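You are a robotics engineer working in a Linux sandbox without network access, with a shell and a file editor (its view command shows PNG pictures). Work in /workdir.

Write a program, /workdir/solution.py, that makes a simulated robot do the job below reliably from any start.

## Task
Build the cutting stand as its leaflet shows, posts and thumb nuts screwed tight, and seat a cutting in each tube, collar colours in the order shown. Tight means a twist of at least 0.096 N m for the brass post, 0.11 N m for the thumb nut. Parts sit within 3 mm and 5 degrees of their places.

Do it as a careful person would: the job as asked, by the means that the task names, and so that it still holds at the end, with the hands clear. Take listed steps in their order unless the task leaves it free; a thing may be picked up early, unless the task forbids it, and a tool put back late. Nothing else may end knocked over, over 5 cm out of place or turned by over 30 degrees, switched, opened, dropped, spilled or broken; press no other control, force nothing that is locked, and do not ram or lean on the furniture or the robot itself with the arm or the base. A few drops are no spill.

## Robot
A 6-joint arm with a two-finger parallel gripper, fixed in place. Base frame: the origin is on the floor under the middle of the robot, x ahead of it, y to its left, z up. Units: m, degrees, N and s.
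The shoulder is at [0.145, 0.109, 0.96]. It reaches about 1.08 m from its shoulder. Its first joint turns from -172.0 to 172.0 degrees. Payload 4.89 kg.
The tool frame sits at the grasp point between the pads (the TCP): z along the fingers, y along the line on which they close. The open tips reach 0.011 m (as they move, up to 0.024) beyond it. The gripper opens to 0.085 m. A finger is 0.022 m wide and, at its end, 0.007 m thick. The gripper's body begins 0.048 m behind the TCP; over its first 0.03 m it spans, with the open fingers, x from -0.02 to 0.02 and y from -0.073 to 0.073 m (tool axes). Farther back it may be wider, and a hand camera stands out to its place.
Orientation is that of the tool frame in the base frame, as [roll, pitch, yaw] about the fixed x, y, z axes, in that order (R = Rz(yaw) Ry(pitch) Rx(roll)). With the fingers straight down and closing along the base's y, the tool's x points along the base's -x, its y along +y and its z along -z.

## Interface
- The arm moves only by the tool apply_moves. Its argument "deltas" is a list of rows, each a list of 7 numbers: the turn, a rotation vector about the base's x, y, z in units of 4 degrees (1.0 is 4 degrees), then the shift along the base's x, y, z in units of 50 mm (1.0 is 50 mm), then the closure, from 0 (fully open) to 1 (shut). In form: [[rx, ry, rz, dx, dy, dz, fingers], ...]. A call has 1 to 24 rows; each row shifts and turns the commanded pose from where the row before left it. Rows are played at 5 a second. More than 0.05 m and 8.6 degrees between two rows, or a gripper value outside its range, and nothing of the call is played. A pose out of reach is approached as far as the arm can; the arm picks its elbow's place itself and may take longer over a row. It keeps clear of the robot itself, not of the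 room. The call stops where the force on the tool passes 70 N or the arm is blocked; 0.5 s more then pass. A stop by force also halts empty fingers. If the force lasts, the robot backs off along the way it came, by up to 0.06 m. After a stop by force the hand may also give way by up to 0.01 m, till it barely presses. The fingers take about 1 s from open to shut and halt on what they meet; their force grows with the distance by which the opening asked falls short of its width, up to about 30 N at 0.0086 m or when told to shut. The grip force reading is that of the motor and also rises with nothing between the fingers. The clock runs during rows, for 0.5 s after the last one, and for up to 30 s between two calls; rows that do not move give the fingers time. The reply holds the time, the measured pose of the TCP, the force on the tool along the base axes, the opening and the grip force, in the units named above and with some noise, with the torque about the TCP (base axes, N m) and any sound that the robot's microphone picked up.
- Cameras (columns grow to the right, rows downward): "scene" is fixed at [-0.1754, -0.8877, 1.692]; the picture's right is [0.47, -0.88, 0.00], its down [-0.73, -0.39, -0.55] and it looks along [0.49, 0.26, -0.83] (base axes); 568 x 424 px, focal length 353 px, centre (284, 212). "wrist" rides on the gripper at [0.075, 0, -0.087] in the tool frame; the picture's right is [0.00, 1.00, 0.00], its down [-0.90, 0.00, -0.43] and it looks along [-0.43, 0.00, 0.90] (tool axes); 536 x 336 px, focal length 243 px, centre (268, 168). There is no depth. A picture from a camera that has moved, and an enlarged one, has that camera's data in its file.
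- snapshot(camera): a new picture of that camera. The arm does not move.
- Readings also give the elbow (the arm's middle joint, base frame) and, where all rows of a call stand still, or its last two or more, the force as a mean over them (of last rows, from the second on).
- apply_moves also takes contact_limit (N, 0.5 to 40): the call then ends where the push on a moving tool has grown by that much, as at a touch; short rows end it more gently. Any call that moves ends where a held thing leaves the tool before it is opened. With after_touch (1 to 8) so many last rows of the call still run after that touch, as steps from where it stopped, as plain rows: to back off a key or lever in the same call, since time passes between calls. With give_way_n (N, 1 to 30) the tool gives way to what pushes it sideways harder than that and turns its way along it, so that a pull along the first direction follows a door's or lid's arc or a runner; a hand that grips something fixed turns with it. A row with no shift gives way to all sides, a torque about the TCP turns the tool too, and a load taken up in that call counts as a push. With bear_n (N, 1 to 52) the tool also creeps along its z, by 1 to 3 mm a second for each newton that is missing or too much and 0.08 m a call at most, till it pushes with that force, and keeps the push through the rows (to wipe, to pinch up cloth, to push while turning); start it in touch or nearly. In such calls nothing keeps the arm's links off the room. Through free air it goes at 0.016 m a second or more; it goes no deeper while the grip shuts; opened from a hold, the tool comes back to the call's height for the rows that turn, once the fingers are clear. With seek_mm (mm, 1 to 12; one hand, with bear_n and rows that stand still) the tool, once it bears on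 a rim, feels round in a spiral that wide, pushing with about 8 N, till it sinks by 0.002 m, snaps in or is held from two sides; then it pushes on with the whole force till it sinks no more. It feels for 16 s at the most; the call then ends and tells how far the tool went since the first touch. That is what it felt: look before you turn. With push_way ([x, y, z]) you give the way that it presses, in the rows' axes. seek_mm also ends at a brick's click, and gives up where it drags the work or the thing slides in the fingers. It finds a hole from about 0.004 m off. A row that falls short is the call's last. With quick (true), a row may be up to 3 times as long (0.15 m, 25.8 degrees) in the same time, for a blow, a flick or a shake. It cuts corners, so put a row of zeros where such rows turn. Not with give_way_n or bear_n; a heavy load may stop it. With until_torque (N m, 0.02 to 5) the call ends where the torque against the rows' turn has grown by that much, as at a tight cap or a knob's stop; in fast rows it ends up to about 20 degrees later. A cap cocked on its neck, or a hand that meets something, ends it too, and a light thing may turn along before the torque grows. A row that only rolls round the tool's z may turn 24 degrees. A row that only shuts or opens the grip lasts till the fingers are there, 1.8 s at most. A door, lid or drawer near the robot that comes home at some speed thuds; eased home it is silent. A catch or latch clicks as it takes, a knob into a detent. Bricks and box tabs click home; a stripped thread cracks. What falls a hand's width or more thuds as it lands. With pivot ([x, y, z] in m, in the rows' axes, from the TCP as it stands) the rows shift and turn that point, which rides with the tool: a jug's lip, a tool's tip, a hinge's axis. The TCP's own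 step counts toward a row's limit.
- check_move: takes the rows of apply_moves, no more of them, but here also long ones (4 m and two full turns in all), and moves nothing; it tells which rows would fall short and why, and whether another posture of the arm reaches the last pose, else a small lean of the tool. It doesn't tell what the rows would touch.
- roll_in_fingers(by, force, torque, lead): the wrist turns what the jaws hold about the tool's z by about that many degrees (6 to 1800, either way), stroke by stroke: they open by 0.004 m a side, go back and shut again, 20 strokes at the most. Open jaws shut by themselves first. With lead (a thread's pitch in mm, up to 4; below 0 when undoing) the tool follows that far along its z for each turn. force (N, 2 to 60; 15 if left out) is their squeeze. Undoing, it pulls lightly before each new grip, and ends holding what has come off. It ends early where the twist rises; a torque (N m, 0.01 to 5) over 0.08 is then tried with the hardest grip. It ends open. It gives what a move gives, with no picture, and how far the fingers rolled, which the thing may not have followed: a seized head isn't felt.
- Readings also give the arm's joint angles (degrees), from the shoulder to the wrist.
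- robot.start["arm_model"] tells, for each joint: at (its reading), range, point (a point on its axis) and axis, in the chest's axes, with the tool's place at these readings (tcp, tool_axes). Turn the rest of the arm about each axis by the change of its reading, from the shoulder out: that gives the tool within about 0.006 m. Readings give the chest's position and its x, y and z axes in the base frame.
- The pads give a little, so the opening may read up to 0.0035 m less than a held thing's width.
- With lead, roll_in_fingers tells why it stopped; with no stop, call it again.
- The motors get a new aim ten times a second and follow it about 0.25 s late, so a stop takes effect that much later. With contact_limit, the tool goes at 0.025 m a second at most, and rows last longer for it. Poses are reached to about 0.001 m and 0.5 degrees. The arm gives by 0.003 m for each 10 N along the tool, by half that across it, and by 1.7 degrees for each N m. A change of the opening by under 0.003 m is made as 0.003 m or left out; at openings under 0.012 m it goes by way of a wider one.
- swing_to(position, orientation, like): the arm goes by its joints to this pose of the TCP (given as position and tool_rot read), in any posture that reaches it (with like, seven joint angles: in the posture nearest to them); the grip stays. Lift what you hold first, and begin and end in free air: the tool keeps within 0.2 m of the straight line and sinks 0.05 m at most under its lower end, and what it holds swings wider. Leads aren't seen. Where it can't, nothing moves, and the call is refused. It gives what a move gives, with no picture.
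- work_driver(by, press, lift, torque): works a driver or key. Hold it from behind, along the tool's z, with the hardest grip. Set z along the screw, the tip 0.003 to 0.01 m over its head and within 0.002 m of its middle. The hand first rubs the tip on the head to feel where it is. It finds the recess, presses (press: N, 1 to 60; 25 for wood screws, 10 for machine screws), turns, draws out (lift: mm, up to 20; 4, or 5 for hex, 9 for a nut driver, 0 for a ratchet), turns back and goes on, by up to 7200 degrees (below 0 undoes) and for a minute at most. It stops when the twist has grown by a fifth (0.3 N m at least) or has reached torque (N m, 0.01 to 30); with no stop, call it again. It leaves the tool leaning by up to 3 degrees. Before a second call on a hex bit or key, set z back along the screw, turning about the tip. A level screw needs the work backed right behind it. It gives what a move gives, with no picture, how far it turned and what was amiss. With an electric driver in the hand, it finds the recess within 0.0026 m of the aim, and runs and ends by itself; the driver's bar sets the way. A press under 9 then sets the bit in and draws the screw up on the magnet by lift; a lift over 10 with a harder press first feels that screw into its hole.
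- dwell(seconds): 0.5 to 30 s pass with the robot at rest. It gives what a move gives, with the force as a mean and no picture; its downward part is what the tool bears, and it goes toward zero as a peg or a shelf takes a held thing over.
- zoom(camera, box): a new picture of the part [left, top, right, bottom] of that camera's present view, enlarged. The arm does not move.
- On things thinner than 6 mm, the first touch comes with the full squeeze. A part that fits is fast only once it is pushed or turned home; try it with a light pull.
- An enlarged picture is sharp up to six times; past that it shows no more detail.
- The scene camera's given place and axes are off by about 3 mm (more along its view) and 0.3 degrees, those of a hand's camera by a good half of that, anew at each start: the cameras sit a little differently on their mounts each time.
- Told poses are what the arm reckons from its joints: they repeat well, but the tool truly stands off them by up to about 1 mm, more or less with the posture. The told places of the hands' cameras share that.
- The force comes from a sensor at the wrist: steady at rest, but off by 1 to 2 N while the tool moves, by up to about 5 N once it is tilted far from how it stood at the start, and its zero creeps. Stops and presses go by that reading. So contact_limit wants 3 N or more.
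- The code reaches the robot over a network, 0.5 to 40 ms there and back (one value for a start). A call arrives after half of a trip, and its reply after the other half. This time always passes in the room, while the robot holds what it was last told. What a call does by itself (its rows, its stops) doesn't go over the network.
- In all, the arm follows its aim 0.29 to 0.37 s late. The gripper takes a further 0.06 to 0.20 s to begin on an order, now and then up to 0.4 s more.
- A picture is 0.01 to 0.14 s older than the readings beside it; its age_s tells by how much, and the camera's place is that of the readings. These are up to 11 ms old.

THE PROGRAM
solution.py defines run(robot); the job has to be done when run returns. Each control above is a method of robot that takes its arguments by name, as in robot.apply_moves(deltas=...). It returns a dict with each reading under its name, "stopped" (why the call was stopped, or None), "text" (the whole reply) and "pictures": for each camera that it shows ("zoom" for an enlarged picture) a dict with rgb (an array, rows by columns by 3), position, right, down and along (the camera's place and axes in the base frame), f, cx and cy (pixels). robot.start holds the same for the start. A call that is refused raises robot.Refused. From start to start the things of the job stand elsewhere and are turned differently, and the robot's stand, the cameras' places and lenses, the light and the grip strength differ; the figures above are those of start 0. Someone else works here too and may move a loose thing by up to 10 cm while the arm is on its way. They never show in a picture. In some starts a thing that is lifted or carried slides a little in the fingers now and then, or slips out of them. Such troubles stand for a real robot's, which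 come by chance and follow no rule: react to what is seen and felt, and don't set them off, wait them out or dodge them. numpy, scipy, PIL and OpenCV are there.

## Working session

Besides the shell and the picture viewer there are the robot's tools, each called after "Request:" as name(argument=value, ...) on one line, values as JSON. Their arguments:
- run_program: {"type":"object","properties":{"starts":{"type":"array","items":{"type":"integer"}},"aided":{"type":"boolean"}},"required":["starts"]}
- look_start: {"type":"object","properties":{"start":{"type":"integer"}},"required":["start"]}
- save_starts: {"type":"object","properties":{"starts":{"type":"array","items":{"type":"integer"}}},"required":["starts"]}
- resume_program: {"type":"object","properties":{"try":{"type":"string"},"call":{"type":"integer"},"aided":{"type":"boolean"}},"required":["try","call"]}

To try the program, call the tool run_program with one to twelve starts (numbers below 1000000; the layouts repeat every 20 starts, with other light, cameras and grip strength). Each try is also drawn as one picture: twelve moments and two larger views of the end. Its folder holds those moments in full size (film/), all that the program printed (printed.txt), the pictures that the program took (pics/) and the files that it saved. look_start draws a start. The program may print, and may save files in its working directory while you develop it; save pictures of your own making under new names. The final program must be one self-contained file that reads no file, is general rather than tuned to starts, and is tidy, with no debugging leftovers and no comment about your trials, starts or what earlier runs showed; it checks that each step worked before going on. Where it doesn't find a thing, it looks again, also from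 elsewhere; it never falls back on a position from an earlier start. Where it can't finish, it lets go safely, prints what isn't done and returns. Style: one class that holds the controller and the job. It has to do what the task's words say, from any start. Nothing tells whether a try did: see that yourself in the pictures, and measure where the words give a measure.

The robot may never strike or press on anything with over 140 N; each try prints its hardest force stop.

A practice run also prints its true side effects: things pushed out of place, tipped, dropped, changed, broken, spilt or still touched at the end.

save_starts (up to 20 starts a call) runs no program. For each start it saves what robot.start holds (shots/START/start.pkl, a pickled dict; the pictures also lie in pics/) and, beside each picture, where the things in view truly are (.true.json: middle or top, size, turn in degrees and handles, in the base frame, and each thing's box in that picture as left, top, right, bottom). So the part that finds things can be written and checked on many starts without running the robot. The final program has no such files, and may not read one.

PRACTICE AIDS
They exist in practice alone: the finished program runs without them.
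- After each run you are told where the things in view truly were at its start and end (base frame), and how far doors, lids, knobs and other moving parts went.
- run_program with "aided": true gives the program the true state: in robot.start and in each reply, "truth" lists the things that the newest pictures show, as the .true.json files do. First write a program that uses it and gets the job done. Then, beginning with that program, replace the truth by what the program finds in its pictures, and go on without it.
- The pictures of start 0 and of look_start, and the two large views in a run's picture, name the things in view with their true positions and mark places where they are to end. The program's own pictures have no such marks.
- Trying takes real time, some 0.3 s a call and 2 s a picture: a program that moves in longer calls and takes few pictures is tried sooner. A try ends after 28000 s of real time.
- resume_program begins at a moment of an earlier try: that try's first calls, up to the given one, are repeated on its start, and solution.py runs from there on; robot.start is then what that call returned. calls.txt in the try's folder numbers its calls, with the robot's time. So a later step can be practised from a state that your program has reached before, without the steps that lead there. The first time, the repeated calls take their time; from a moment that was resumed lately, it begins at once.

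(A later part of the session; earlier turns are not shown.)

View /workdir/view/a.png

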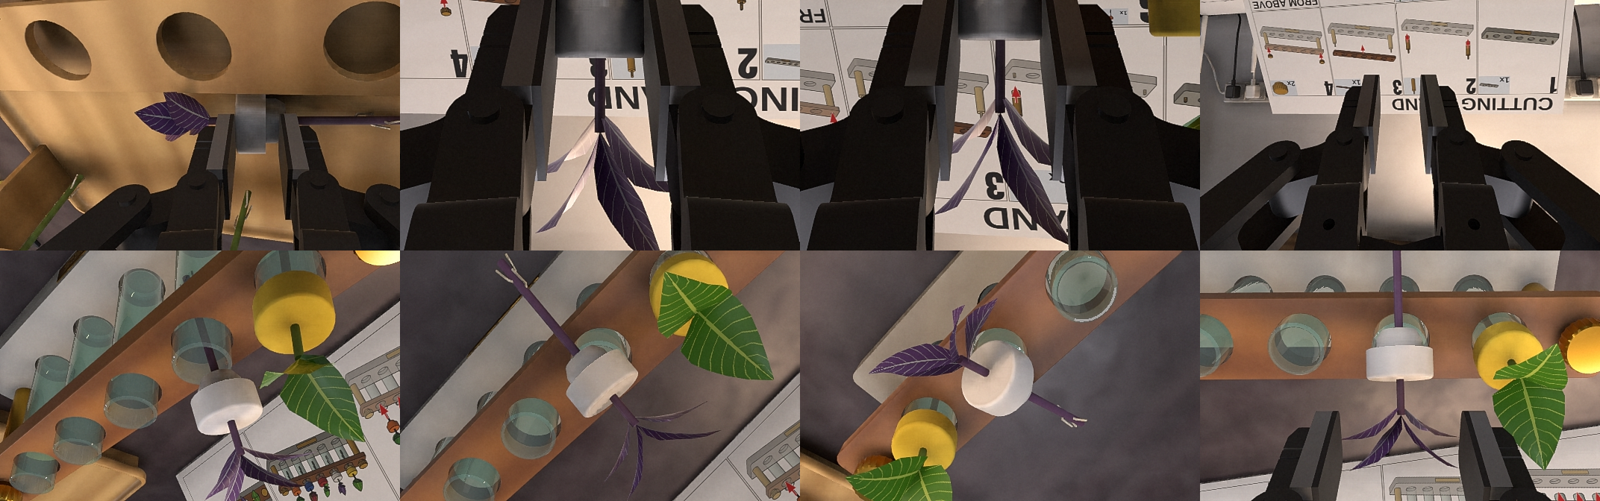

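```bash
cd /workdir && wc -l vis.py job.py hooks.py && cat vis.py | head -520
```

```text
  428 vis.py
 1106 job.py
  106 hooks.py
 1640 total
from collections import Counter, namedtuple
from copy import copy
from dataclasses import make_dataclass
from functools import lru_cache
from itertools import islice, permutations, product, takewhile

import cv2
import numpy as np
from scipy.ndimage import map_coordinates, maximum_filter
from scipy.optimize import least_squares
from scipy.spatial import ConvexHull
from scipy.spatial.transform import Rotation

UP = np.array([0.0, 0.0, 1.0])
TABLE = 0.75

def unit(v):
    return v / (np.linalg.norm(v, axis=-1, keepdims=True) + 1e-12)


def spin(axis, degrees):
    return Rotation.from_euler(axis, degrees, degrees=True).as_matrix()


def bearing(v):
    return float(np.degrees(np.arctan2(v[1], v[0])))


def wrap(degrees):
    return (degrees + 180) % 360 - 180


class Pose(namedtuple("Pose", "p R")):
    """A place and an orientation."""

    def at(self, *point):
        return self.p + self.R @ np.array(point, float)

    def times(self, other):
        return Pose(self.at(*other.p), self.R @ other.R)

    def inverse(self):
        return Pose(-self.R.T @ self.p, self.R.T)

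    def nudged(self, change):
        """Shifted along and turned (rad) about its own axes."""
        return self.times(Pose(change[:3], Rotation.from_rotvec(change[3:]).as_matrix()))

    def turned(self, degrees):
        return Pose(self.p, self.R @ spin("z", degrees))

    def swung(self, point, degrees):
        """Turned about the upright line through the point."""
        turn = spin("z", degrees)
        return Pose(point + turn @ (self.p - point), turn @ self.R)

    def raised(self, height):
        return Pose(self.p + height * UP, self.R)

    def flipped(self, height):
        """Turned end for end about the point of its z at this height."""
        return Pose(self.at(0, 0, 2 * height), self.R @ spin("y", 180))

    @property
    def yaw(self):
        return bearing(self.R[:, 0])

    @property
    def tilt(self):
        return float(np.degrees(np.arccos(np.clip(self.R[2, 2], -1, 1))))


def arc(radius, z, start=-180, end=180, x=0.0, count=16):
    a = np.radians(start + (np.arange(count) + 0.5) * (end - start) / count)
    c, s, o = np.cos(a), np.sin(a), np.zeros(count)
    return np.c_[x + radius * c, radius * s, z + o, -s, c, o]


def stroke(a, b, count):
    a, b = np.array(a, float), np.array(b, float)
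    along = (np.arange(count)[:, None] + 0.5) / count
    return np.c_[a + along * (b - a), np.tile(unit(b - a), (count, 1))]


def flanks(radius, low, high, count):
    return np.vstack([stroke((0, y, low), (0, y, high), count) for y in (-radius, radius)])


def slab(length, width):
    x, y, m = length / 2, width / 2, 0.008
    return np.vstack([arc(0.0143, 0, x=k * 0.05) for k in range(-2, 3)]
                     + [stroke((m - x, s * y, 0), (x - m, s * y, 0), 24) for s in (-1, 1)]
                     + [stroke((s * x, m - y, 0), (s * x, y - m, 0), 8) for s in (-1, 1)])


def drum(radius, half, count):
    return np.vstack([flanks(radius, 0.001 - half, half - 0.001, count), arc(radius, -half, -90, 90, count=8),
                      arc(radius, half)])


Shape = namedtuple("Shape", "edges round")
BASE = Shape(slab(0.31, 0.075), False)
RAIL = Shape(slab(0.31, 0.044), False)
HOLE = Shape(arc(0.0143, 0), False)
POST = Shape(np.vstack([flanks(0.009, 0.004, 0.066, 14), arc(0.009, 0, -70, 70, count=8),
                        arc(0.009, 0.07, -140, 140, count=12), flanks(0.003, 0.076, 0.089, 4)]), True)
NUT = Shape(np.vstack([arc(0.012, 0.016, count=24), arc(0.0127, 0.0058, -70, 70, count=10)]), True)
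TUBE = Shape(np.vstack([flanks(0.0135, 0.035, 0.1, 12), arc(0.0135, 0.105, count=24)]), True)
LEAFLET = Shape(np.vstack([stroke((-0.205, y, 0), (0.205, y, 0), 20) for y in (0, 0.297)]
                          + [stroke((x, 0.005, 0), (x, 0.292, 0), 20) for x in (-0.21, 0.21)]), False)
COLLAR = Shape(np.vstack([flanks(0.015, 0.001, 0.011, 3), arc(0.015, 0, -85, 85, count=14),
                          arc(0.0148, 0.012, count=24)]), True)
SQUEEZED_COLLAR = Shape(COLLAR.edges * (1, 0.75, 1, 1, 0.75, 1), True)
FALLEN_POST = Shape(np.vstack([drum(0.009, 0.035, 14), flanks(0.003, 0.038, 0.055, 6)]), True)
FALLEN_NUT = Shape(drum(0.0125, 0.005, 4), True)
FALLEN_TUBE = Shape(drum(0.0135, 0.0525, 14), True)
FALLEN_CUTTING = Shape(np.vstack([drum(0.015, 0.006, 3), flanks(0.0105, -0.014, -0.008, 2),
                                  arc(0.0105, -0.0145, -90, 90, count=6), flanks(0.002, -0.06, -0.02, 7)]), True)
NECK = Shape(np.vstack([arc(0.0075, -0.0105), arc(0.003, -0.0105, count=6), flanks(0.0075, -0.01, -0.006, 2)]), True)


def outline(shape, places, turn, eye):
    """Edge points and their directions for a shape at one or many places, as seen from eye.

    A round shape turns its x toward the eye; seen from below, its far side is mirrored in z.
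    """
    places = np.asarray(places)[..., None, :]
    if not shape.round:
        points = places + shape.edges[:, :3] @ turn.T
        return points, np.broadcast_to(shape.edges[:, 3:] @ turn.T, points.shape)
    axis = turn[:, 2]
    side = unit(np.cross(axis, eye - places))
    front = np.cross(side, axis)
    e = shape.edges[..., None]
    mirror = np.where((e[:, 0] < 0) & (e[:, 2] > 0) & ((eye - places) @ axis[:, None] < 0), -1, 1)
    return (places + e[:, 0] * front + e[:, 1] * side + mirror * e[:, 2] * axis,
            e[:, 3] * front + e[:, 4] * side + e[:, 5] * axis)


def fingertip(width):
    return float(np.interp(width, [0.03, 0.045, 0.06, 0.085], [0.024, 0.022, 0.019, 0.011]))


def camera_pose(picture):
    u, _, vt = np.linalg.svd([picture["right"], picture["down"], picture["along"]])
    return Pose(np.array(picture["position"], float), (u @ vt).T)


def hidden(points, eye, box):
    """Which of the points lie behind the box, a pose with two opposite corners, as seen from eye."""
    pose, corners = box
    crossings = (np.array(corners) - pose.inverse().at(*eye))[:, None] / ((points - eye) @ pose.R + 1e-12)
    enter, leave = crossings.min(0).max(1), crossings.max(0).min(1)
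    return (enter < leave) & (enter < 0.995) & (leave > 0)


class View:
    """A picture with its camera, which has the pose mount in the frame of its carrier.

    depth tells for each pixel how far below the camera a point can be seen there.
    """

    def __init__(self, picture, carrier, mount, width=None):
        self.rgb = picture["rgb"]
        self.tone = np.sqrt(self.rgb.astype(np.float32) + 4)
        self.light = cv2.GaussianBlur((self.rgb.astype(np.float32) / 255) ** 2.2 + 0.002, (0, 0), 0.8)
        self.f, self.centre = picture["f"], np.array([picture["cx"], picture["cy"]]) - 0.5
        self.carrier = carrier
        self.remount(mount)
        self.depth = np.zeros(self.rgb.shape[:2], np.float32)
        self.depth[3:-3, 3:-3] = 9
        if width is not None:
            self.hide_fingers(carrier, width)

    def remount(self, mount):
        self.mount = mount
        self.eye, self.axes = self.carrier.times(mount)

    def hide_fingers(self, hand, width):
        y, z = width / 2 - 0.0005, fingertip(width) + 0.002
        solids = [[(0.012, y, z), (0.012, y + 0.014, z), (0.016, y, -0.048), (0.016, y + 0.03, z - 0.036)],
                  [(0.02, y, z - 0.044), (0.016, y + 0.032, z - 0.032), (0.02, y, -0.07), (0.02, 0.085, -0.062)],
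                  [(0.022, 0, -0.055), (0.022, 0.04, -0.055), (0.035, 0, -0.07)]]
        for solid, side in product(solids, (-1, 1)):
            self.hide([hand.at(s * a, side * b, c) for a, b, c in solid for s in (-1, 1)], 0)

    def hide(self, corners, depth):
        pixels = np.clip(self.project(np.array(corners)), -2e4, 2e4).astype(np.int32)
        self.depth = np.minimum(self.depth, cv2.fillConvexPoly(self.depth.copy(), cv2.convexHull(pixels), depth))

    def project(self, points):
        q = (points - self.eye) @ self.axes
        return self.centre + self.f * q[..., :2] / np.maximum(q[..., 2:], 1e-3)

    def normals(self, points, tangents, pixels):
        return unit(self.project(points + 1e-4 * tangents) - pixels)[..., ::-1] * [1, -1]

    def hit(self, pixels, point, normal=UP):
        rays = np.concatenate([(pixels - self.centre) / self.f, np.ones_like(pixels[..., :1])], -1) @ self.axes.T
        return self.eye + rays * (((point - self.eye) @ normal) / (rays @ normal))[..., None]

    def sample(self, image, pixels):
        grid = np.clip(pixels, -9, 9999).astype(np.float32).reshape(-1, pixels.shape[-2], 2)
        values = cv2.remap(image, grid, None, cv2.INTER_LINEAR)
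        return values.reshape(pixels.shape[:-1] + image.shape[2:])

    def shows(self, points, pixels):
        return self.sample(self.depth, pixels) > np.abs(self.eye[2] - points[..., 2])

    def scale(self, point):
        """Pixels to the metre at this point."""
        return self.f / np.linalg.norm(point - self.eye)

    @lru_cache(16)
    def grain(self, blur):
        """The direction of the picture's edges at twice its angle, of length 1 for a clear edge."""
        tone = cv2.GaussianBlur(self.tone, (0, 0), blur)
        gy, gx = np.gradient(tone, axis=(0, 1))
        xx, yy, xy = (gx * gx).sum(2), (gy * gy).sum(2), (gx * gy).sum(2)
        return np.dstack([xx - yy, 2 * xy]) / (xx + yy + (0.2 / blur) ** 2)[..., None]

    def edges_near(self, points, tangents, reach):
        """The strongest edge across each outline point: its pixel, normal and weight."""
        pixels = self.project(points)
        normals = self.normals(points, tangents, pixels)
        span = max(2.0, reach * self.scale(points.mean(0)))
        steps = np.arange(-np.ceil(span) - 1, np.ceil(span) + 1.1, 0.5)
        line = pixels[:, None] + steps[:, None] * normals[:, None]
        sideways = normals[:, None, ::-1] * [1, -1]
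        profile = np.mean([self.sample(self.light, line + k * sideways) for k in (-1.5, 0, 1.5)], 0)
        profile = 3.6 * profile / (profile.mean(1, keepdims=True) + 0.002) ** 0.77
        rise, steps = np.linalg.norm(profile[:, 2:] - profile[:, :-2], axis=2), steps[1:-1]
        peaks = np.zeros_like(rise, bool)
        peaks[:, 1:-1] = (rise[:, 1:-1] >= rise[:, 2:]) & (rise[:, 1:-1] > rise[:, :-2])
        best = np.clip(np.argmax(rise * peaks * np.exp(-0.5 * (steps / span) ** 2), 1), 1, len(steps) - 2)
        a, b, c = (rise[np.arange(len(points)), best + k] for k in (-1, 0, 1))
        offset = steps[best] + 0.25 * np.clip((a - c) / np.minimum(a - 2 * b + c, -1e-6), -2, 2)
        found = pixels + offset[:, None] * normals
        usable = self.shows(points, pixels) & self.shows(points, found) & (b > 0.12) & (b >= np.maximum(a, c))
        return found, normals, usable * np.minimum(b / 0.5, 1)


def likeness(views, shape, places, turn, blur):
    """How well the shape's outline lies on edges in the views (at most 1), for each of the places."""
    total, seen = np.zeros(len(places)), np.zeros(len(places))
    for view in views:
        middle = places + turn @ shape.edges[:, :3].mean(0)
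        height, width = view.depth.shape
        inside = np.flatnonzero((np.abs(view.project(middle) / [width, height] - 0.5) < 0.7).all(1))
        if not len(inside):
            continue
        grain = view.grain(max(0.7, round(blur * view.scale(middle[inside].mean(0)), 1)))
        for batch in np.array_split(inside, 1 + len(inside) // 4000):
            points, tangents = outline(shape, places[batch], turn, view.eye)
            pixels = view.project(points)
            n, g, shown = view.normals(points, tangents, pixels), view.sample(grain, pixels), view.shows(points, pixels)
            match = g[..., 0] * (n[..., 0] ** 2 - n[..., 1] ** 2) + g[..., 1] * 2 * n[..., 0] * n[..., 1]
            total[batch] += (match * shown).mean(1)
            seen[batch] += shown.mean(1)
    return total / np.maximum(seen, 0.4 * np.clip(len(views), 1, 3))


def rating(views, shape, pose):
    return float(likeness(views, shape, pose.p[None], pose.R, 0.0005)[0])


def ranked(views, shape, poses):
    return sorted(((rating(views, shape, pose), pose) for pose in poses), key=lambda item: -item[0])


def floor_grid(centre, radius, step):
    offsets = np.arange(-round(radius / step), round(radius / step) + 1) * step
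    x, y = np.meshgrid(offsets, offsets, indexing="ij")
    return centre + np.dstack([x, y, 0 * x])


def summits(scores, spacing, count):
    tops = np.argwhere((scores == maximum_filter(scores, 2 * spacing + 1)) & (scores > 0))
    return [tuple(i) for i in sorted(tops, key=lambda i: -scores[tuple(i)])[:count]]


def fit(views, shape, pose, slack, reaches=(0.003, 0.0015, 0.0008, 0.0005), mount=(0,) * 6):
    """Move the pose till the outline lies on edges.

    slack is the expected error along and about the pose's axes (m, rad). mount is the same for the
    camera's seat, and the views are left corrected by what is found for it.
    """
    slack = np.r_[slack, mount]
    free, seat = np.flatnonzero(slack), views[0].mount

    def moved(x):
        change = np.zeros(12)
        change[free] = x * slack[free]
        for view in views if any(mount) else ():
            view.remount(seat.nudged(change[6:]))
        return pose.nudged(change[:6])

    x = np.zeros(len(free))
    for reach in reaches:
        now = moved(x)
        found = [v.edges_near(*outline(shape, *now, v.eye), reach) for v in views]

        def misfit(y):
            trial = moved(y)
            return np.concatenate([((v.project(outline(shape, *trial, v.eye)[0]) - q) * n).sum(1) * w
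                                   for v, (q, n, w) in zip(views, found)] + [0.5 * y])

        x = least_squares(misfit, x, loss="cauchy", f_scale=max(0.5, 600 * reach), max_nfev=12).x
    return moved(x)


def find_slabs(views, shape, centre, radius, count=3, step=0.003):
    """The likeliest level poses of a slab with five holes, the best first."""
    grid = floor_grid(centre, radius, step)
    holes = likeness(views, HOLE, grid.reshape(-1, 3), np.eye(3), step / 2).reshape(grid.shape[:2])
    yaws = np.arange(0, 180, 1.5)
    rows = np.array([sum(cv2.warpAffine(holes, np.c_[np.eye(2), k * 0.05 / step * spin("z", yaw)[1::-1, 0]],
                                        holes.shape) for k in range(-2, 3)) for yaw in yaws])
    poses = [fit(views, shape, Pose(grid[i], spin("z", yaws[rows[:, i[0], i[1]].argmax()])),
                 (0.01, 0.01, 0.003, 0, 0, 0.05), (0.005, 0.003, 0.0015))
             for i in summits(rows.max(0), 8, count + 2)]
    return ranked(views, shape, poses)[:count]


def find_upright(views, shape, centre, radius, count, step=0.002):
    """The likeliest places of an upright round part, the best first."""
    grid = floor_grid(centre, radius, step)
    scores = likeness(views, shape, grid.reshape(-1, 3), np.eye(3), step / 2).reshape(grid.shape[:2])
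    poses = [fit(views, shape, Pose(grid[i], np.eye(3)), (0.003, 0.003, 0, 0, 0, 0), (step, step / 2, 0.0006))
             for i in summits(scores, int(0.012 / step), count + 2)]
    return ranked(views, shape, poses)[:count]


def find_turned(views, shape, centre, radius, step, turns, slack, count):
    """The likeliest poses of a shape that may have any of these orientations, the best first."""
    grid = floor_grid(centre, radius, step)
    scores = np.array([likeness(views, shape, grid.reshape(-1, 3), turn, step / 2).reshape(grid.shape[:2])
                       for turn in turns])
    poses = [fit(views, shape, Pose(grid[i, j], turns[k]), slack, (step, step / 2, step / 4, step / 8))
             for k, i, j in summits(scores, 2, count)]
    return ranked(views, shape, poses)


def attitudes(tilts, spacing):
    """Orientations whose z is tilted by these angles, all the way round."""
    return [spin("z", yaw) @ spin("y", tilt) for tilt in tilts
            for yaw in np.linspace(0, 360, 1 + int(359 * np.sin(np.radians(tilt)) / spacing), endpoint=False)]


def lowest(shape, places, turn):
    """The height of a round shape's lowest point, for one or many places."""
    heights = shape.edges[:, 2] * turn[2, 2] - np.hypot(*shape.edges[:, :2].T) * np.hypot(*turn[:2, 2])
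    return places[..., 2] + heights.min()


def find_tumbled(views, standing, fallen, places, tilts, count):
    """The likeliest poses of a round part at these places and tilts, one to a spot, the best first."""
    turns = attitudes(tilts, 15)
    shapes = [fallen if turn[2, 2] < 1 else standing for turn in turns]
    odds = [0.85 if 0.1 < abs(turn[2, 2]) < 0.99 else 1 for turn in turns]
    scores = np.zeros((len(turns), len(places)))
    for k, turn in enumerate(turns):
        possible = lowest(shapes[k], places, turn) > TABLE - 0.005
        scores[k, possible] = odds[k] * likeness(views, shapes[k], places[possible], turn, 0.002)
    found = []
    for _ in range(count):
        if scores.max(initial=0) < 0.1:
            break
        spot = np.linalg.norm(places - places[scores.max(0).argmax()], axis=1) < 0.022
        near, fits = scores * spot, []
        for _ in range(4):
            k, i = np.unravel_index(near.argmax(), near.shape)
            near[[turn[:, 2] @ turns[k][:, 2] > 0.85 for turn in turns]] = -1
            tilt = 0.1 * (shapes[k] is fallen)
            pose = fit(views, shapes[k], Pose(places[i], turns[k]), (0.003, 0.003, 0.003, tilt, tilt, 0),
                       (0.005, 0.003, 0.0015, 0.0008, 0.0005))
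            fits.append((rating(views, shapes[k], pose) * (lowest(shapes[k], *pose) > TABLE - 0.005), pose))
        found.append(max(fits, key=lambda item: item[0]))
        scores[:, spot] = 0
    return sorted(found, key=lambda item: -item[0])


def patchiness(views, white, wanted, grid):
    """How well the views agree on a patch of the wanted tint at each of the grid's places."""
    patches = [np.zeros(grid.shape[:-1], np.float32)] * 2
    for view in views:
        match = np.exp(-np.sum((tint(view.light, white) - wanted) ** 2, 2) / 0.12 ** 2)
        match = (match * np.minimum((view.light / white).max(2) / 0.5, 1) ** 2).astype(np.float32)
        scale = view.scale(view.hit(view.centre, TABLE * UP))
        patch = cv2.GaussianBlur(match, (0, 0), 0.004 * scale) - 0.7 * cv2.GaussianBlur(match, (0, 0), 0.02 * scale)
        pixels = view.project(grid)
        patches.append(view.sample(patch, pixels) * view.shows(grid, pixels))
    third, second, first = np.sort(patches, 0)[-3:]
    return (np.sqrt(first * second) + 0.5 * third).ravel()


def paleness(views, leaflet):
    """The share of the leaflet's outline at which the views are much paler inside than outside."""
    middle = np.array([0, 0.1485, 0])
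    rims = np.array([leaflet.p + (middle + k * (LEAFLET.edges[:, :3] - middle)) @ leaflet.R.T for k in (0.97, 1.04)])
    paler = []
    for view in views:
        pixels = view.project(rims)
        inside, outside = view.sample(view.light, pixels).sum(2)
        paler += list((inside > 1.5 * outside)[view.shows(rims, pixels).all(0)])
    return np.sum(paler) / max(len(paler), 40)


def find_leaflet(views, base):
    """The likeliest pose of a leaflet that leans near the base (x along its foot, y up the sheet), and its rating."""
    turns = [spin("z", bearing(base.p) - 90 + yaw) @ spin("x", 60) for yaw in range(-60, 61, 4)]
    slack = (0.01, 0.003, 0.01, 0.02, 0.05, 0.03)
    found = find_turned(views, LEAFLET, np.r_[base.p[:2], TABLE + 0.004], 0.42, 0.012, turns, slack, 8)
    found += ranked(views, LEAFLET, [fit(views, LEAFLET, Pose(pose.at(x, 0, 0), pose.R), slack, (0.012, 0.006, 0.003, 0.0015))
                                     for _, pose in found[:2] for x in (-0.11, -0.1, 0.1, 0.11)])
    return max((((score + paleness(views, pose)) / 2, pose) for score, pose in found), key=lambda item: item[0])


def colours(views, points):
    """The linear colours that the views show at these points."""
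    pixels = [view.project(points)[None] for view in views]
    return np.vstack([view.sample(view.light, q)[view.shows(points, q)] for view, q in zip(views, pixels)])


def tint(colour, white):
    """A colour without its brightness and without the cast of the light."""
    colour = (colour / white) ** (1 / 2.2)
    return colour / (colour.max(-1, keepdims=True) + 1e-9)
```

```bash
cd /workdir && sed -n 520,1100p vis.py
```

```text
(no output)
```

```bash
cd /workdir && sed -n 1,380p job.py
```

```text
DOWN = np.diag([-1.0, 1.0, -1.0])
CLEAR = TABLE + 0.185
STUDS = (-0.141, 0.141)
WELLS = (-0.1, -0.05, 0.0, 0.05, 0.1)
TINTS = {"yellow": (1, 0.85, 0.36), "white": (1, 0.97, 0.96), "red": (1, 0.43, 0.4), "blue": (0.52, 0.65, 1),
         "orange": (1, 0.58, 0.3), "brass": (1, 0.73, 0.27), "glass": (0.77, 0.98, 0.94)}
COLLARS = ("yellow", "white", "red", "blue", "orange")
TIGHT = 0.135
SQUEEZE = 0.0185
IN_PLACE = 0.0025

# Lengths in m. half: of the part's length and breadth; rest: height of its origin over the base's top as
# laid out; seat: the same when built; tips, low, middle, high: heights over the origin of the fingertips in a
# grip, of the part's foot, of the middle of its body and of its top; entry: how far it goes into its place;
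# thread: how much of that is screwed; lift: how far up it is free of its holder; slide: how far it can slide
# down and still be held. sure: the least rating of its outline in a close look.
Kind = make_dataclass("Kind", """name shape fallen skin
    width half rest seat tips low middle high entry thread lift slide sure""".split(), eq=False)
POSTS = Kind("post", POST, FALLEN_POST, np.vstack([flanks(0.005, 0.01, 0.06, 6) + (0.0075, 0, 0, 0, 0, 0), arc(0.0065, 0.07, -120, 120, count=12)]),
             0.018, (0.009, 0.009), 0.002, 0.0, 0.04, 0.0, 0.035, 0.091, 0.012, 0.004, 0.03, 0.05, 0.6)
NUTS = Kind("thumb nut", NUT, FALLEN_NUT, np.vstack([arc(0.008, 0.016), arc(0.01, 0.005, count=10), arc(0.013, 0.01, -60, 60, count=10)]),
            0.026, (0.013, 0.013), 0.002, 0.082, 0.004, 0.0, 0.0105, 0.016, 0.009, 0.006, 0.03, 0.011, 0.5)
RAILS = Kind("rail", RAIL, None, None,
             0.044, (0.155, 0.022), 0.022, 0.082, -0.017, -0.012, 0.0, 0.0, 0.021, 0.0, 0.03, 0.016, 0.6)
TUBES = Kind("tube", TUBE, FALLEN_TUBE, flanks(0.007, 0.01, 0.095, 8) + (0.0115, 0, 0, 0, 0, 0),
             0.027, (0.0135, 0.0135), 0.002, -0.008, 0.092, 0.0, 0.0525, 0.105, 0.09, 0.0, 0.115, 0.012, 0.57)
CUTTINGS = Kind("cutting", COLLAR, FALLEN_CUTTING, np.vstack([arc(0.015, 0.0065, -70, 70), arc(0.012, 0.013, -90, 90)]),
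                0.03, (0.015, 0.03), 0.077, 0.097, 0.002, -0.066, 0.006, 0.055, 0.066, 0.0, 0.13, 0.008, 0.4)
Step = namedtuple("Step", "kind x colour")
Posture = namedtuple("Posture", "reach swing roll joints")
HAND = np.array([(0, y, z) for y in (-0.04, 0.04) for z in (0.02,)] + [(0, y, -0.05) for y in (-0.075, 0.075)]
                + list(product((0.06, 0.1), (-0.03, 0.03), (-0.07, -0.11)))
                + list(product((-0.045, 0.045), (-0.045, 0.045), (-0.09, -0.18))))


class Unfinished(Exception):
    """A step could not be done."""


class Slipped(Exception):
    """The held part has moved in the fingers or left them."""


def tool(heading, lean=0.0):
    """The hand with its camera looking along heading and its fingers leaning that way from straight down."""
    return spin("z", heading) @ spin("y", -lean) @ DOWN


def closure(width):
    return float(np.clip(1 - width / 0.085, 0, 1))


def bounds(kind):
    return (-kind.half[0], -kind.half[1], kind.low), (*kind.half, kind.high)


@lru_cache
def hand_points(opening):
    """Points all over the outside of the hand and its camera."""
    y = opening / 2
    heights, xs, ys = np.transpose([(-0.19, 0.045, 0.045), (-0.09, 0.04, 0.045), (-0.075, 0.02, 0.066), (-0.045, 0.02, 0.066),
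                                    (-0.012, 0.014, y + 0.028), (0.0, 0.011, y + 0.011), (0.024, 0.011, y + 0.007)])
    return np.array([(u * np.interp(z, heights, xs), v * np.interp(z, heights, ys), z)
                     for z in np.arange(0.024, -0.19, -0.008) for u in (-1, 0, 1)
                     for v in ((-1, 1) if z > -0.048 else (-1, -0.5, 0, 0.5, 1))]
                    + list(product((0.06, 0.075, 0.09), (-0.03, 0, 0.03), (-0.078, -0.11))))


def distances(points, columns):
    """How far each point is from the nearest of these columns, each a pose and a corner of its top."""
    gaps = [np.ones(len(points))]
    for pose, corner in columns:
        q = (points - pose.p) @ pose.R
        gaps.append((np.c_[np.abs(q[:, :2]), q[:, 2]] - corner).max(1))
    return np.min(gaps, 0)


def title(step):
    return f"{step.colour or ''} {step.kind.name} at {1000 * step.x:+.0f} mm".strip()


class StandBuilder:
    """Drives the arm and builds the cutting stand."""

    def __init__(self, robot):
        self.robot = robot
        self.reply = dict(robot.start)
        self.fingers = 0.0
        self.lens = robot.start["pictures"]["wrist"]
        self.mount = self.hand.inverse().times(camera_pose(self.lens))
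        self.root = robot.start["chest position"] + np.array(robot.start["arm_model"]["point"][0])
        self.base = self.leaflet = self.white = self.middle = self.row = self.held = self.source = None
        self.first_views, self.survey_views, self.stock, self.surveys, self.misses = [], [], {}, 0, 0
        self.steps, self.built, self.homes, self.waiting = [], [], [], []

    # The arm

    def call(self, control, **arguments):
        self.reply.update(getattr(self.robot, control)(**arguments))
        if self.held and control == "apply_moves" and "left the tool" in (self.reply["stopped"] or ""):
            raise Slipped
        return self.reply["stopped"]

    @property
    def hand(self):
        return Pose(np.array(self.reply["position"]), spin("xyz", self.reply["tool_rot"]))

    def azimuth(self, point):
        return bearing(point - self.root)

    def posture(self, hand):
        """The reach (m) and the swing toward the robot's body left at this pose, the wrist's roll and its joints."""
        wrist = hand.at(0, 0, -0.242) - self.root
        swing = bearing(wrist) - np.degrees(np.arcsin(0.134 / max(np.hypot(*wrist[:2]), 0.2)))
        across = spin("z", swing)[:, 1]
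        link = unit(np.cross(hand.R[:, 2], across))
        roll = np.degrees(np.arctan2(hand.R[:, 2] @ np.cross(hand.R[:, 0], link), -link @ hand.R[:, 0]))
        arm = wrist - 0.1 * link - 0.134 * across
        stretch = np.linalg.norm(arm)
        shoulder = np.degrees(np.arccos(arm[2] / stretch) - np.arccos(min((stretch + 0.027 / stretch) / 0.85, 1)))
        return Posture(0.811 - stretch, swing + np.interp(shoulder, [22, 42, 50], [104, 113, 120]), roll,
                       self.root + np.array([wrist, wrist - 0.1 * link, arm + 0.067 * across, arm]))

    def load(self):
        """The corners of the hand and of what it holds, in the hand's frame."""
        if self.held is None:
            return HAND
        kind, inside = self.held
        return np.vstack([HAND, [inside.at(*corner) for corner in product(*zip(*bounds(kind)))]])

    def room(self, hand):
        """How far the hand and its load are from coming too near the leaflet."""
        if self.leaflet is None:
            return 1.0
        q = (hand.p + self.load() @ hand.R.T - self.leaflet.p) @ self.leaflet.R
        gap = np.c_[np.abs(q[:, 0]) - 0.21, q[:, 1] - 0.3, q[:, 2]]
        return float(np.linalg.norm(np.maximum(gap, 0), axis=1).min() + min(gap.max(1).min(), 0)) - 0.012

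    def feasible(self, hand, slack=0.0):
        reach, swing, roll, _ = self.posture(hand)
        return min(reach, self.room(hand)) > -slack and swing > 0 and abs(roll) < 168

    def clearance(self, hand, opening=None):
        """How far hand and wrist are from coming too near the known things; the fingers count if their opening is given."""
        points = hand_points(opening or 0.03)
        points = points if opening else points[points[:, 2] < -0.03]
        columns = [(self.base, (0.155, 0.0375, 0)), (Pose(TABLE * UP, np.eye(3)), (9, 9, 0)),
                   (Pose(self.leaflet.at(0, 0.15, 0), self.leaflet.R), (0.21, 0.15, 0))]
        columns += [(pose, bounds(kind)[1]) for kind, pose in self.parts()]
        columns += [(pose, (0.031, 0.026, 0.025 * (kind is TUBES))) for kind, pose in self.homes if kind in (TUBES, CUTTINGS)]
        margins = np.r_[np.interp(points[:, 2], [-0.05, 0.024], [0.007, 0.0005]), [0.065] * 4]
        return (distances(np.vstack([hand.p + points @ hand.R.T, self.posture(hand).joints]), columns) - margins).min()

    def play(self, poses, rest=0, stride=0.042, **options):
        """Send the hand through these poses in straight pieces; tells why it stopped, if it did."""
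        rows, before = [], self.hand
        for pose in poses:
            turn = Rotation.from_matrix(pose.R @ before.R.T).as_rotvec(degrees=True)
            shift = pose.p - before.p
            count = int(max(np.linalg.norm(shift) / stride, np.linalg.norm(turn) / 8.2)) + 1
            rows += [[*(turn / count / 4), *(shift / count / 0.05), self.fingers]] * count
            before = pose
        rows = np.array(rows + [[0] * 6 + [self.fingers]] * rest, float).tolist()
        for first in range(0, len(rows), 24):
            if self.call("apply_moves", deltas=rows[first:first + 24], **options):
                break
        return self.reply["stopped"]

    def shift(self, vector, **options):
        return self.play([Pose(self.hand.p + vector, self.hand.R)], **options)

    def feel(self, height, limit=5, stride=0.005):
        """Go straight up or down to this height, or till the hand meets something; tells whether it did."""
        return bool(self.shift((height - self.hand.p[2]) * UP, stride=stride, contact_limit=limit))

    def settle(self, goal):
        """Go to the goal and work off what the joints' friction leaves of the way."""
        self.play([goal])
        for _ in range(3):
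            hand = self.hand
            turn = Rotation.from_matrix(goal.R @ hand.R.T)
            if np.linalg.norm((goal.p - hand.p)[:2]) < 0.0006 and np.degrees(turn.magnitude()) < 0.4:
                break
            self.play([Pose(hand.p + 0.7 * (goal.p - hand.p), (turn ** 0.7).as_matrix() @ hand.R)])

    def cruise(self, turn):
        """The height at which the hand and its load pass over everything but the leaflet."""
        return CLEAR - min((self.load() @ turn.T)[:, 2].min(), -0.024)

    def travel(self, goal, rest=0):
        """Go up, across and down to the goal, clear of the leaflet; tells whether the hand got there."""
        ends = []
        for pose in (self.hand, goal):
            angles = Rotation.from_matrix(pose.R @ DOWN).as_euler("ZYX", degrees=True)
            middle = self.azimuth(pose.p) - 10 - self.posture(pose).roll
            angles[0] = middle + wrap(angles[0] - middle)
            ends.append(np.r_[pose.p, angles])
        high = [np.r_[end[:2], max(end[2], self.cruise(spin("ZYX", end[3:]) @ DOWN)), end[3:]] for end in ends]
        path = []
        for a, b in zip([ends[0]] + high, high + [ends[1]]):
            count = int(np.ceil(max(np.linalg.norm((b - a)[:3]) / 0.04, np.linalg.norm((b - a)[3:]) / 8)))
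            path += [self.eased(Pose(q[:3], spin("ZYX", q[3:]) @ DOWN)) for q in np.linspace(a, b, count + 1)[1:]]
        if self.play(path[:-1] + [goal], rest):
            raise Unfinished("the arm was stopped on its way: " + str(self.reply["stopped"]))
        return np.linalg.norm(self.hand.p - goal.p) < 0.006

    def eased(self, hand):
        """The pose, drawn in as far as the reach, the robot's body and the leaflet demand."""
        for _ in range(80):
            reach, swing, *_ = self.posture(hand)
            if swing < -0.5:
                hand = hand.swung(self.root, 0.5)
            elif min(reach, self.room(hand)) < -0.002:
                hand = Pose(hand.p + 0.004 * unit((self.root - hand.p) * [1, 1, 0]), hand.R)
            else:
                break
        return hand

    def grip(self, width):
        self.fingers = closure(width)
        for _ in range(3):
            if not self.play([], 1):
                break
        return self.reply["grip_width"]

    # The eyes

    def picture(self, point, half):
        """A picture by the hand's camera, enlarged to show half (m) above and below the point."""
        x, y, z = self.hand.times(self.mount).inverse().at(*point)
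        size, scale = np.array(self.lens["rgb"].shape[1::-1], float), self.lens["f"] / max(z, 0.01)
        extent = size / 2 * np.clip(2 * half * scale / size[1], 1 / 6, 1)
        middle = np.clip([self.lens["cx"] + scale * x, self.lens["cy"] + scale * y], extent, size - extent)
        self.call("zoom", camera="wrist", box=[*(middle - extent).tolist(), *(middle + extent).tolist()])
        return View(self.reply["pictures"]["zoom"], self.hand, self.mount, self.reply["grip_width"])

    def viewpoint(self, point, heading, distance, slant):
        """A pose from which the camera sees the point along heading, at least this slanted; or None."""
        for extra in range(0, 41, 4):
            turn = tool(heading, max(slant + extra - 16, 0))
            sight = tool(heading, slant + extra)[:, 2]
            hand = Pose(point - distance * sight - turn @ self.mount.p, turn)
            hand = Pose(hand.p + sight * min(0, (self.cruise(turn) - hand.p[2]) / sight[2]), turn)
            if self.feasible(hand) and self.room(hand) > 0.02:
                return hand
        return None

    def look(self, point, headings, distance, slant, half, count=1):
        """Pictures of the point along the first few of these headings that the arm can take."""
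        views = []
        for heading in headings:
            hand = self.viewpoint(point, heading, distance, slant)
            if hand is not None and len(views) < count and self.travel(hand, 2):
                views.append(self.picture(point, half))
        return views

    def survey(self):
        """Look over the whole work area, each time from other places."""
        skew = (15, -20, 35)[self.surveys % 3]
        self.surveys += 1
        self.survey_views, self.stock = [], {}
        for radius, way in ((0.56, 1), (0.78, -1)):
            for offset in (-27 * way, 0, 27 * way):
                azimuth = self.azimuth(self.middle) + offset
                point = self.root * [1, 1, 0] + spin("z", azimuth)[:, 0] * radius + (TABLE + 0.04) * UP
                self.survey_views += self.look(point, (azimuth + way * skew, azimuth), 0.42, 18, 1)

    def shade(self, views, kind, pose):
        """For each named colour, the share of the part's skin that has it."""
        skin = Shape(kind.skin, True)
        seen = np.vstack([colours([view], outline(skin, *pose, view.eye)[0]) for view in views])
        tints = tint(seen, self.white)
        return {name: np.sum(np.linalg.norm(tints - value, axis=1) < 0.19) / max(len(tints), 1)
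                for name, value in TINTS.items()}

    def has_colour(self, views, kind, pose, colour):
        if kind is RAILS or kind is TUBES and pose.tilt < 45:
            return True
        shares = self.shade(views, kind, pose)
        if kind is CUTTINGS:
            return shares[colour] > 0.2 and colour == max(COLLARS, key=shares.get)
        return shares["glass" if kind is TUBES else "brass"] > 0.25

    def search(self, views, kind, centre, radius, colour=None, step=0.002):
        """The upright parts of this kind that the views show around the centre, the clearest first."""
        if kind is RAILS:
            found = find_slabs(views, RAIL, centre, radius)
        else:
            found = find_upright(views, kind.shape, centre, radius, 3 + int(25 * radius), step)
        return [(score, pose) for score, pose in found if score > 0.4 and self.has_colour(views, kind, pose, colour)]

    def on_stand(self, point):
        return bool(np.all(np.abs(self.base.inverse().at(*point)[:2]) < (0.16, 0.04)))

    # The base and the leaflet

    def find_base(self):
        """Find the leaflet and the base, and find out from the base how the hand's camera truly sits."""
        scene = self.robot.start["pictures"]["scene"]
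        scene = View(scene, camera_pose(scene), Pose(np.zeros(3), np.eye(3)))
        self.middle = scene.hit(scene.centre, TABLE * UP)
        for _ in range(4):
            self.survey()
            for _, guess in find_slabs(self.survey_views, BASE, self.middle + 0.021 * UP, 0.55, 2):
                score, leaflet = find_leaflet(self.survey_views, guess)
                self.note("leaflet", score, leaflet)
                if score > 0.7:
                    self.leaflet = leaflet
                    if self.measure_base(guess):
                        return
                    break
        raise Unfinished("the base and its leaflet were not found")

    def measure_base(self, guess):
        azimuth = self.azimuth(guess.p)
        views = self.look(guess.p, azimuth + np.array([140, 70]), 0.3, 8, 0.17, 2)
        views += self.look(guess.p, [azimuth], 0.3, 45, 0.17)
        views += self.look(guess.p, azimuth - np.array([70, 140]), 0.3, 8, 0.17, 2)
        views += self.look(guess.p, [azimuth], 0.45, 15, 0.17)
        pose = find_slabs(views, BASE, guess.p, 0.2)[0][1]
        self.fingers = closure(0.05)
        for heading in (None, pose.yaw, pose.yaw + 180):
            if heading is not None:
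                hand = Pose(pose.raised(0.06).p, tool(heading))
                if not self.feasible(hand):
                    continue
                self.travel(hand, 2)
                views.append(self.picture(pose.p, 1))
            pose = fit(views, BASE, pose, (0.005, 0.005, 0.005, 0, 0, 0.02), (0.006, 0.004, 0.002, 0.001, 0.0006),
                       (0.002, 0.002, 0.002, 0.004, 0.004, 0.004))
            self.note("base", min(rating([view], BASE, pose) for view in views), pose, views[0].mount.p * 1000)
            if min(rating([view], BASE, pose) for view in views) < 0.5:
                return False
        self.base, self.mount = pose, views[0].mount
        for view in self.survey_views:
            view.remount(self.mount)
        spots = [pose.at(x, y, 0) for x in np.linspace(-0.12, 0.12, 13) for y in (-0.026, 0.026)]
        self.white = np.median(colours(views, np.array(spots)), 0)
        return True

    def find_front(self):
        """Turn the base's frame so that its nameplate is on the side of negative y."""
        for distance in (0.3, 0.36):
            for base in sorted((self.base, self.base.turned(180)),
                               key=lambda pose: -pose.R[:, 1] @ (pose.p - self.root)):
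                for view in self.look(base.at(0, -0.0375, -0.011), base.yaw + np.array([90, 65, 115]), distance, 35, 0.06):
                    plate, beside = (colours([view], np.array([base.at(s * x, -0.038, z) for x in xs for s in (-1, 1)
                                                               for z in (-0.008, -0.011, -0.014)]))
                                     for xs in (np.linspace(0.002, 0.03, 8), np.linspace(0.048, 0.07, 8)))
                    if min(len(plate), len(beside)) < 10:
                        continue
                    blue = tint(np.median(plate, 0), np.median(beside, 0))[2]
                    self.note("plate", blue)
                    if blue < 0.75 or blue > 0.92:
                        self.base = base if blue < 0.75 else base.turned(180)
                        return
        raise Unfinished("the nameplate was not made out")

    def read_order(self):
        """The collar colours, from left to right as the leaflet's last two drawings show them."""
        spots = np.array([[(x + 0.0137 * k + dx, y - 0.00194 * k + dy, 0) for x, y in ((-0.0776, 0.0752), (0.0229, 0.081))
                           for dx in (-0.0025, 0.0025) for dy in (-0.001, 0.001)] for k in range(5)])
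        wanted = np.array([TINTS[name] for name in COLLARS])
        for skew, slant in ((0, 48), (-15, 40), (15, 40)):
            for view in self.look(self.leaflet.at(0, 0.08, 0), self.leaflet.yaw + 90 + skew + np.array([0, -25, 25]),
                                  0.38, slant, 0.075):
                costs = dict.fromkeys(permutations(range(5)), np.inf)
                for dx, dy in product(np.arange(-0.005, 0.0051, 0.001), np.arange(-0.007, 0.0071, 0.001)):
                    pixels = view.project(self.leaflet.p + (spots + (dx, dy, 0)) @ self.leaflet.R.T)
                    tints = tint(view.sample(view.light, pixels), self.white)
                    misses = np.linalg.norm(tints[:, :, None] - wanted, axis=3).mean(1)
                    for order in costs:
                        costs[order] = min(costs[order], misses[range(5), order].mean())
                best, second = sorted(costs, key=costs.get)[:2]
                self.note("order", [COLLARS[i] for i in best], costs[best], costs[second])
                if costs[best] < 0.15 and costs[second] > costs[best] + 0.025:
                    return [COLLARS[i] for i in best]
        raise Unfinished("the order of the collars could not be read from the leaflet")
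```

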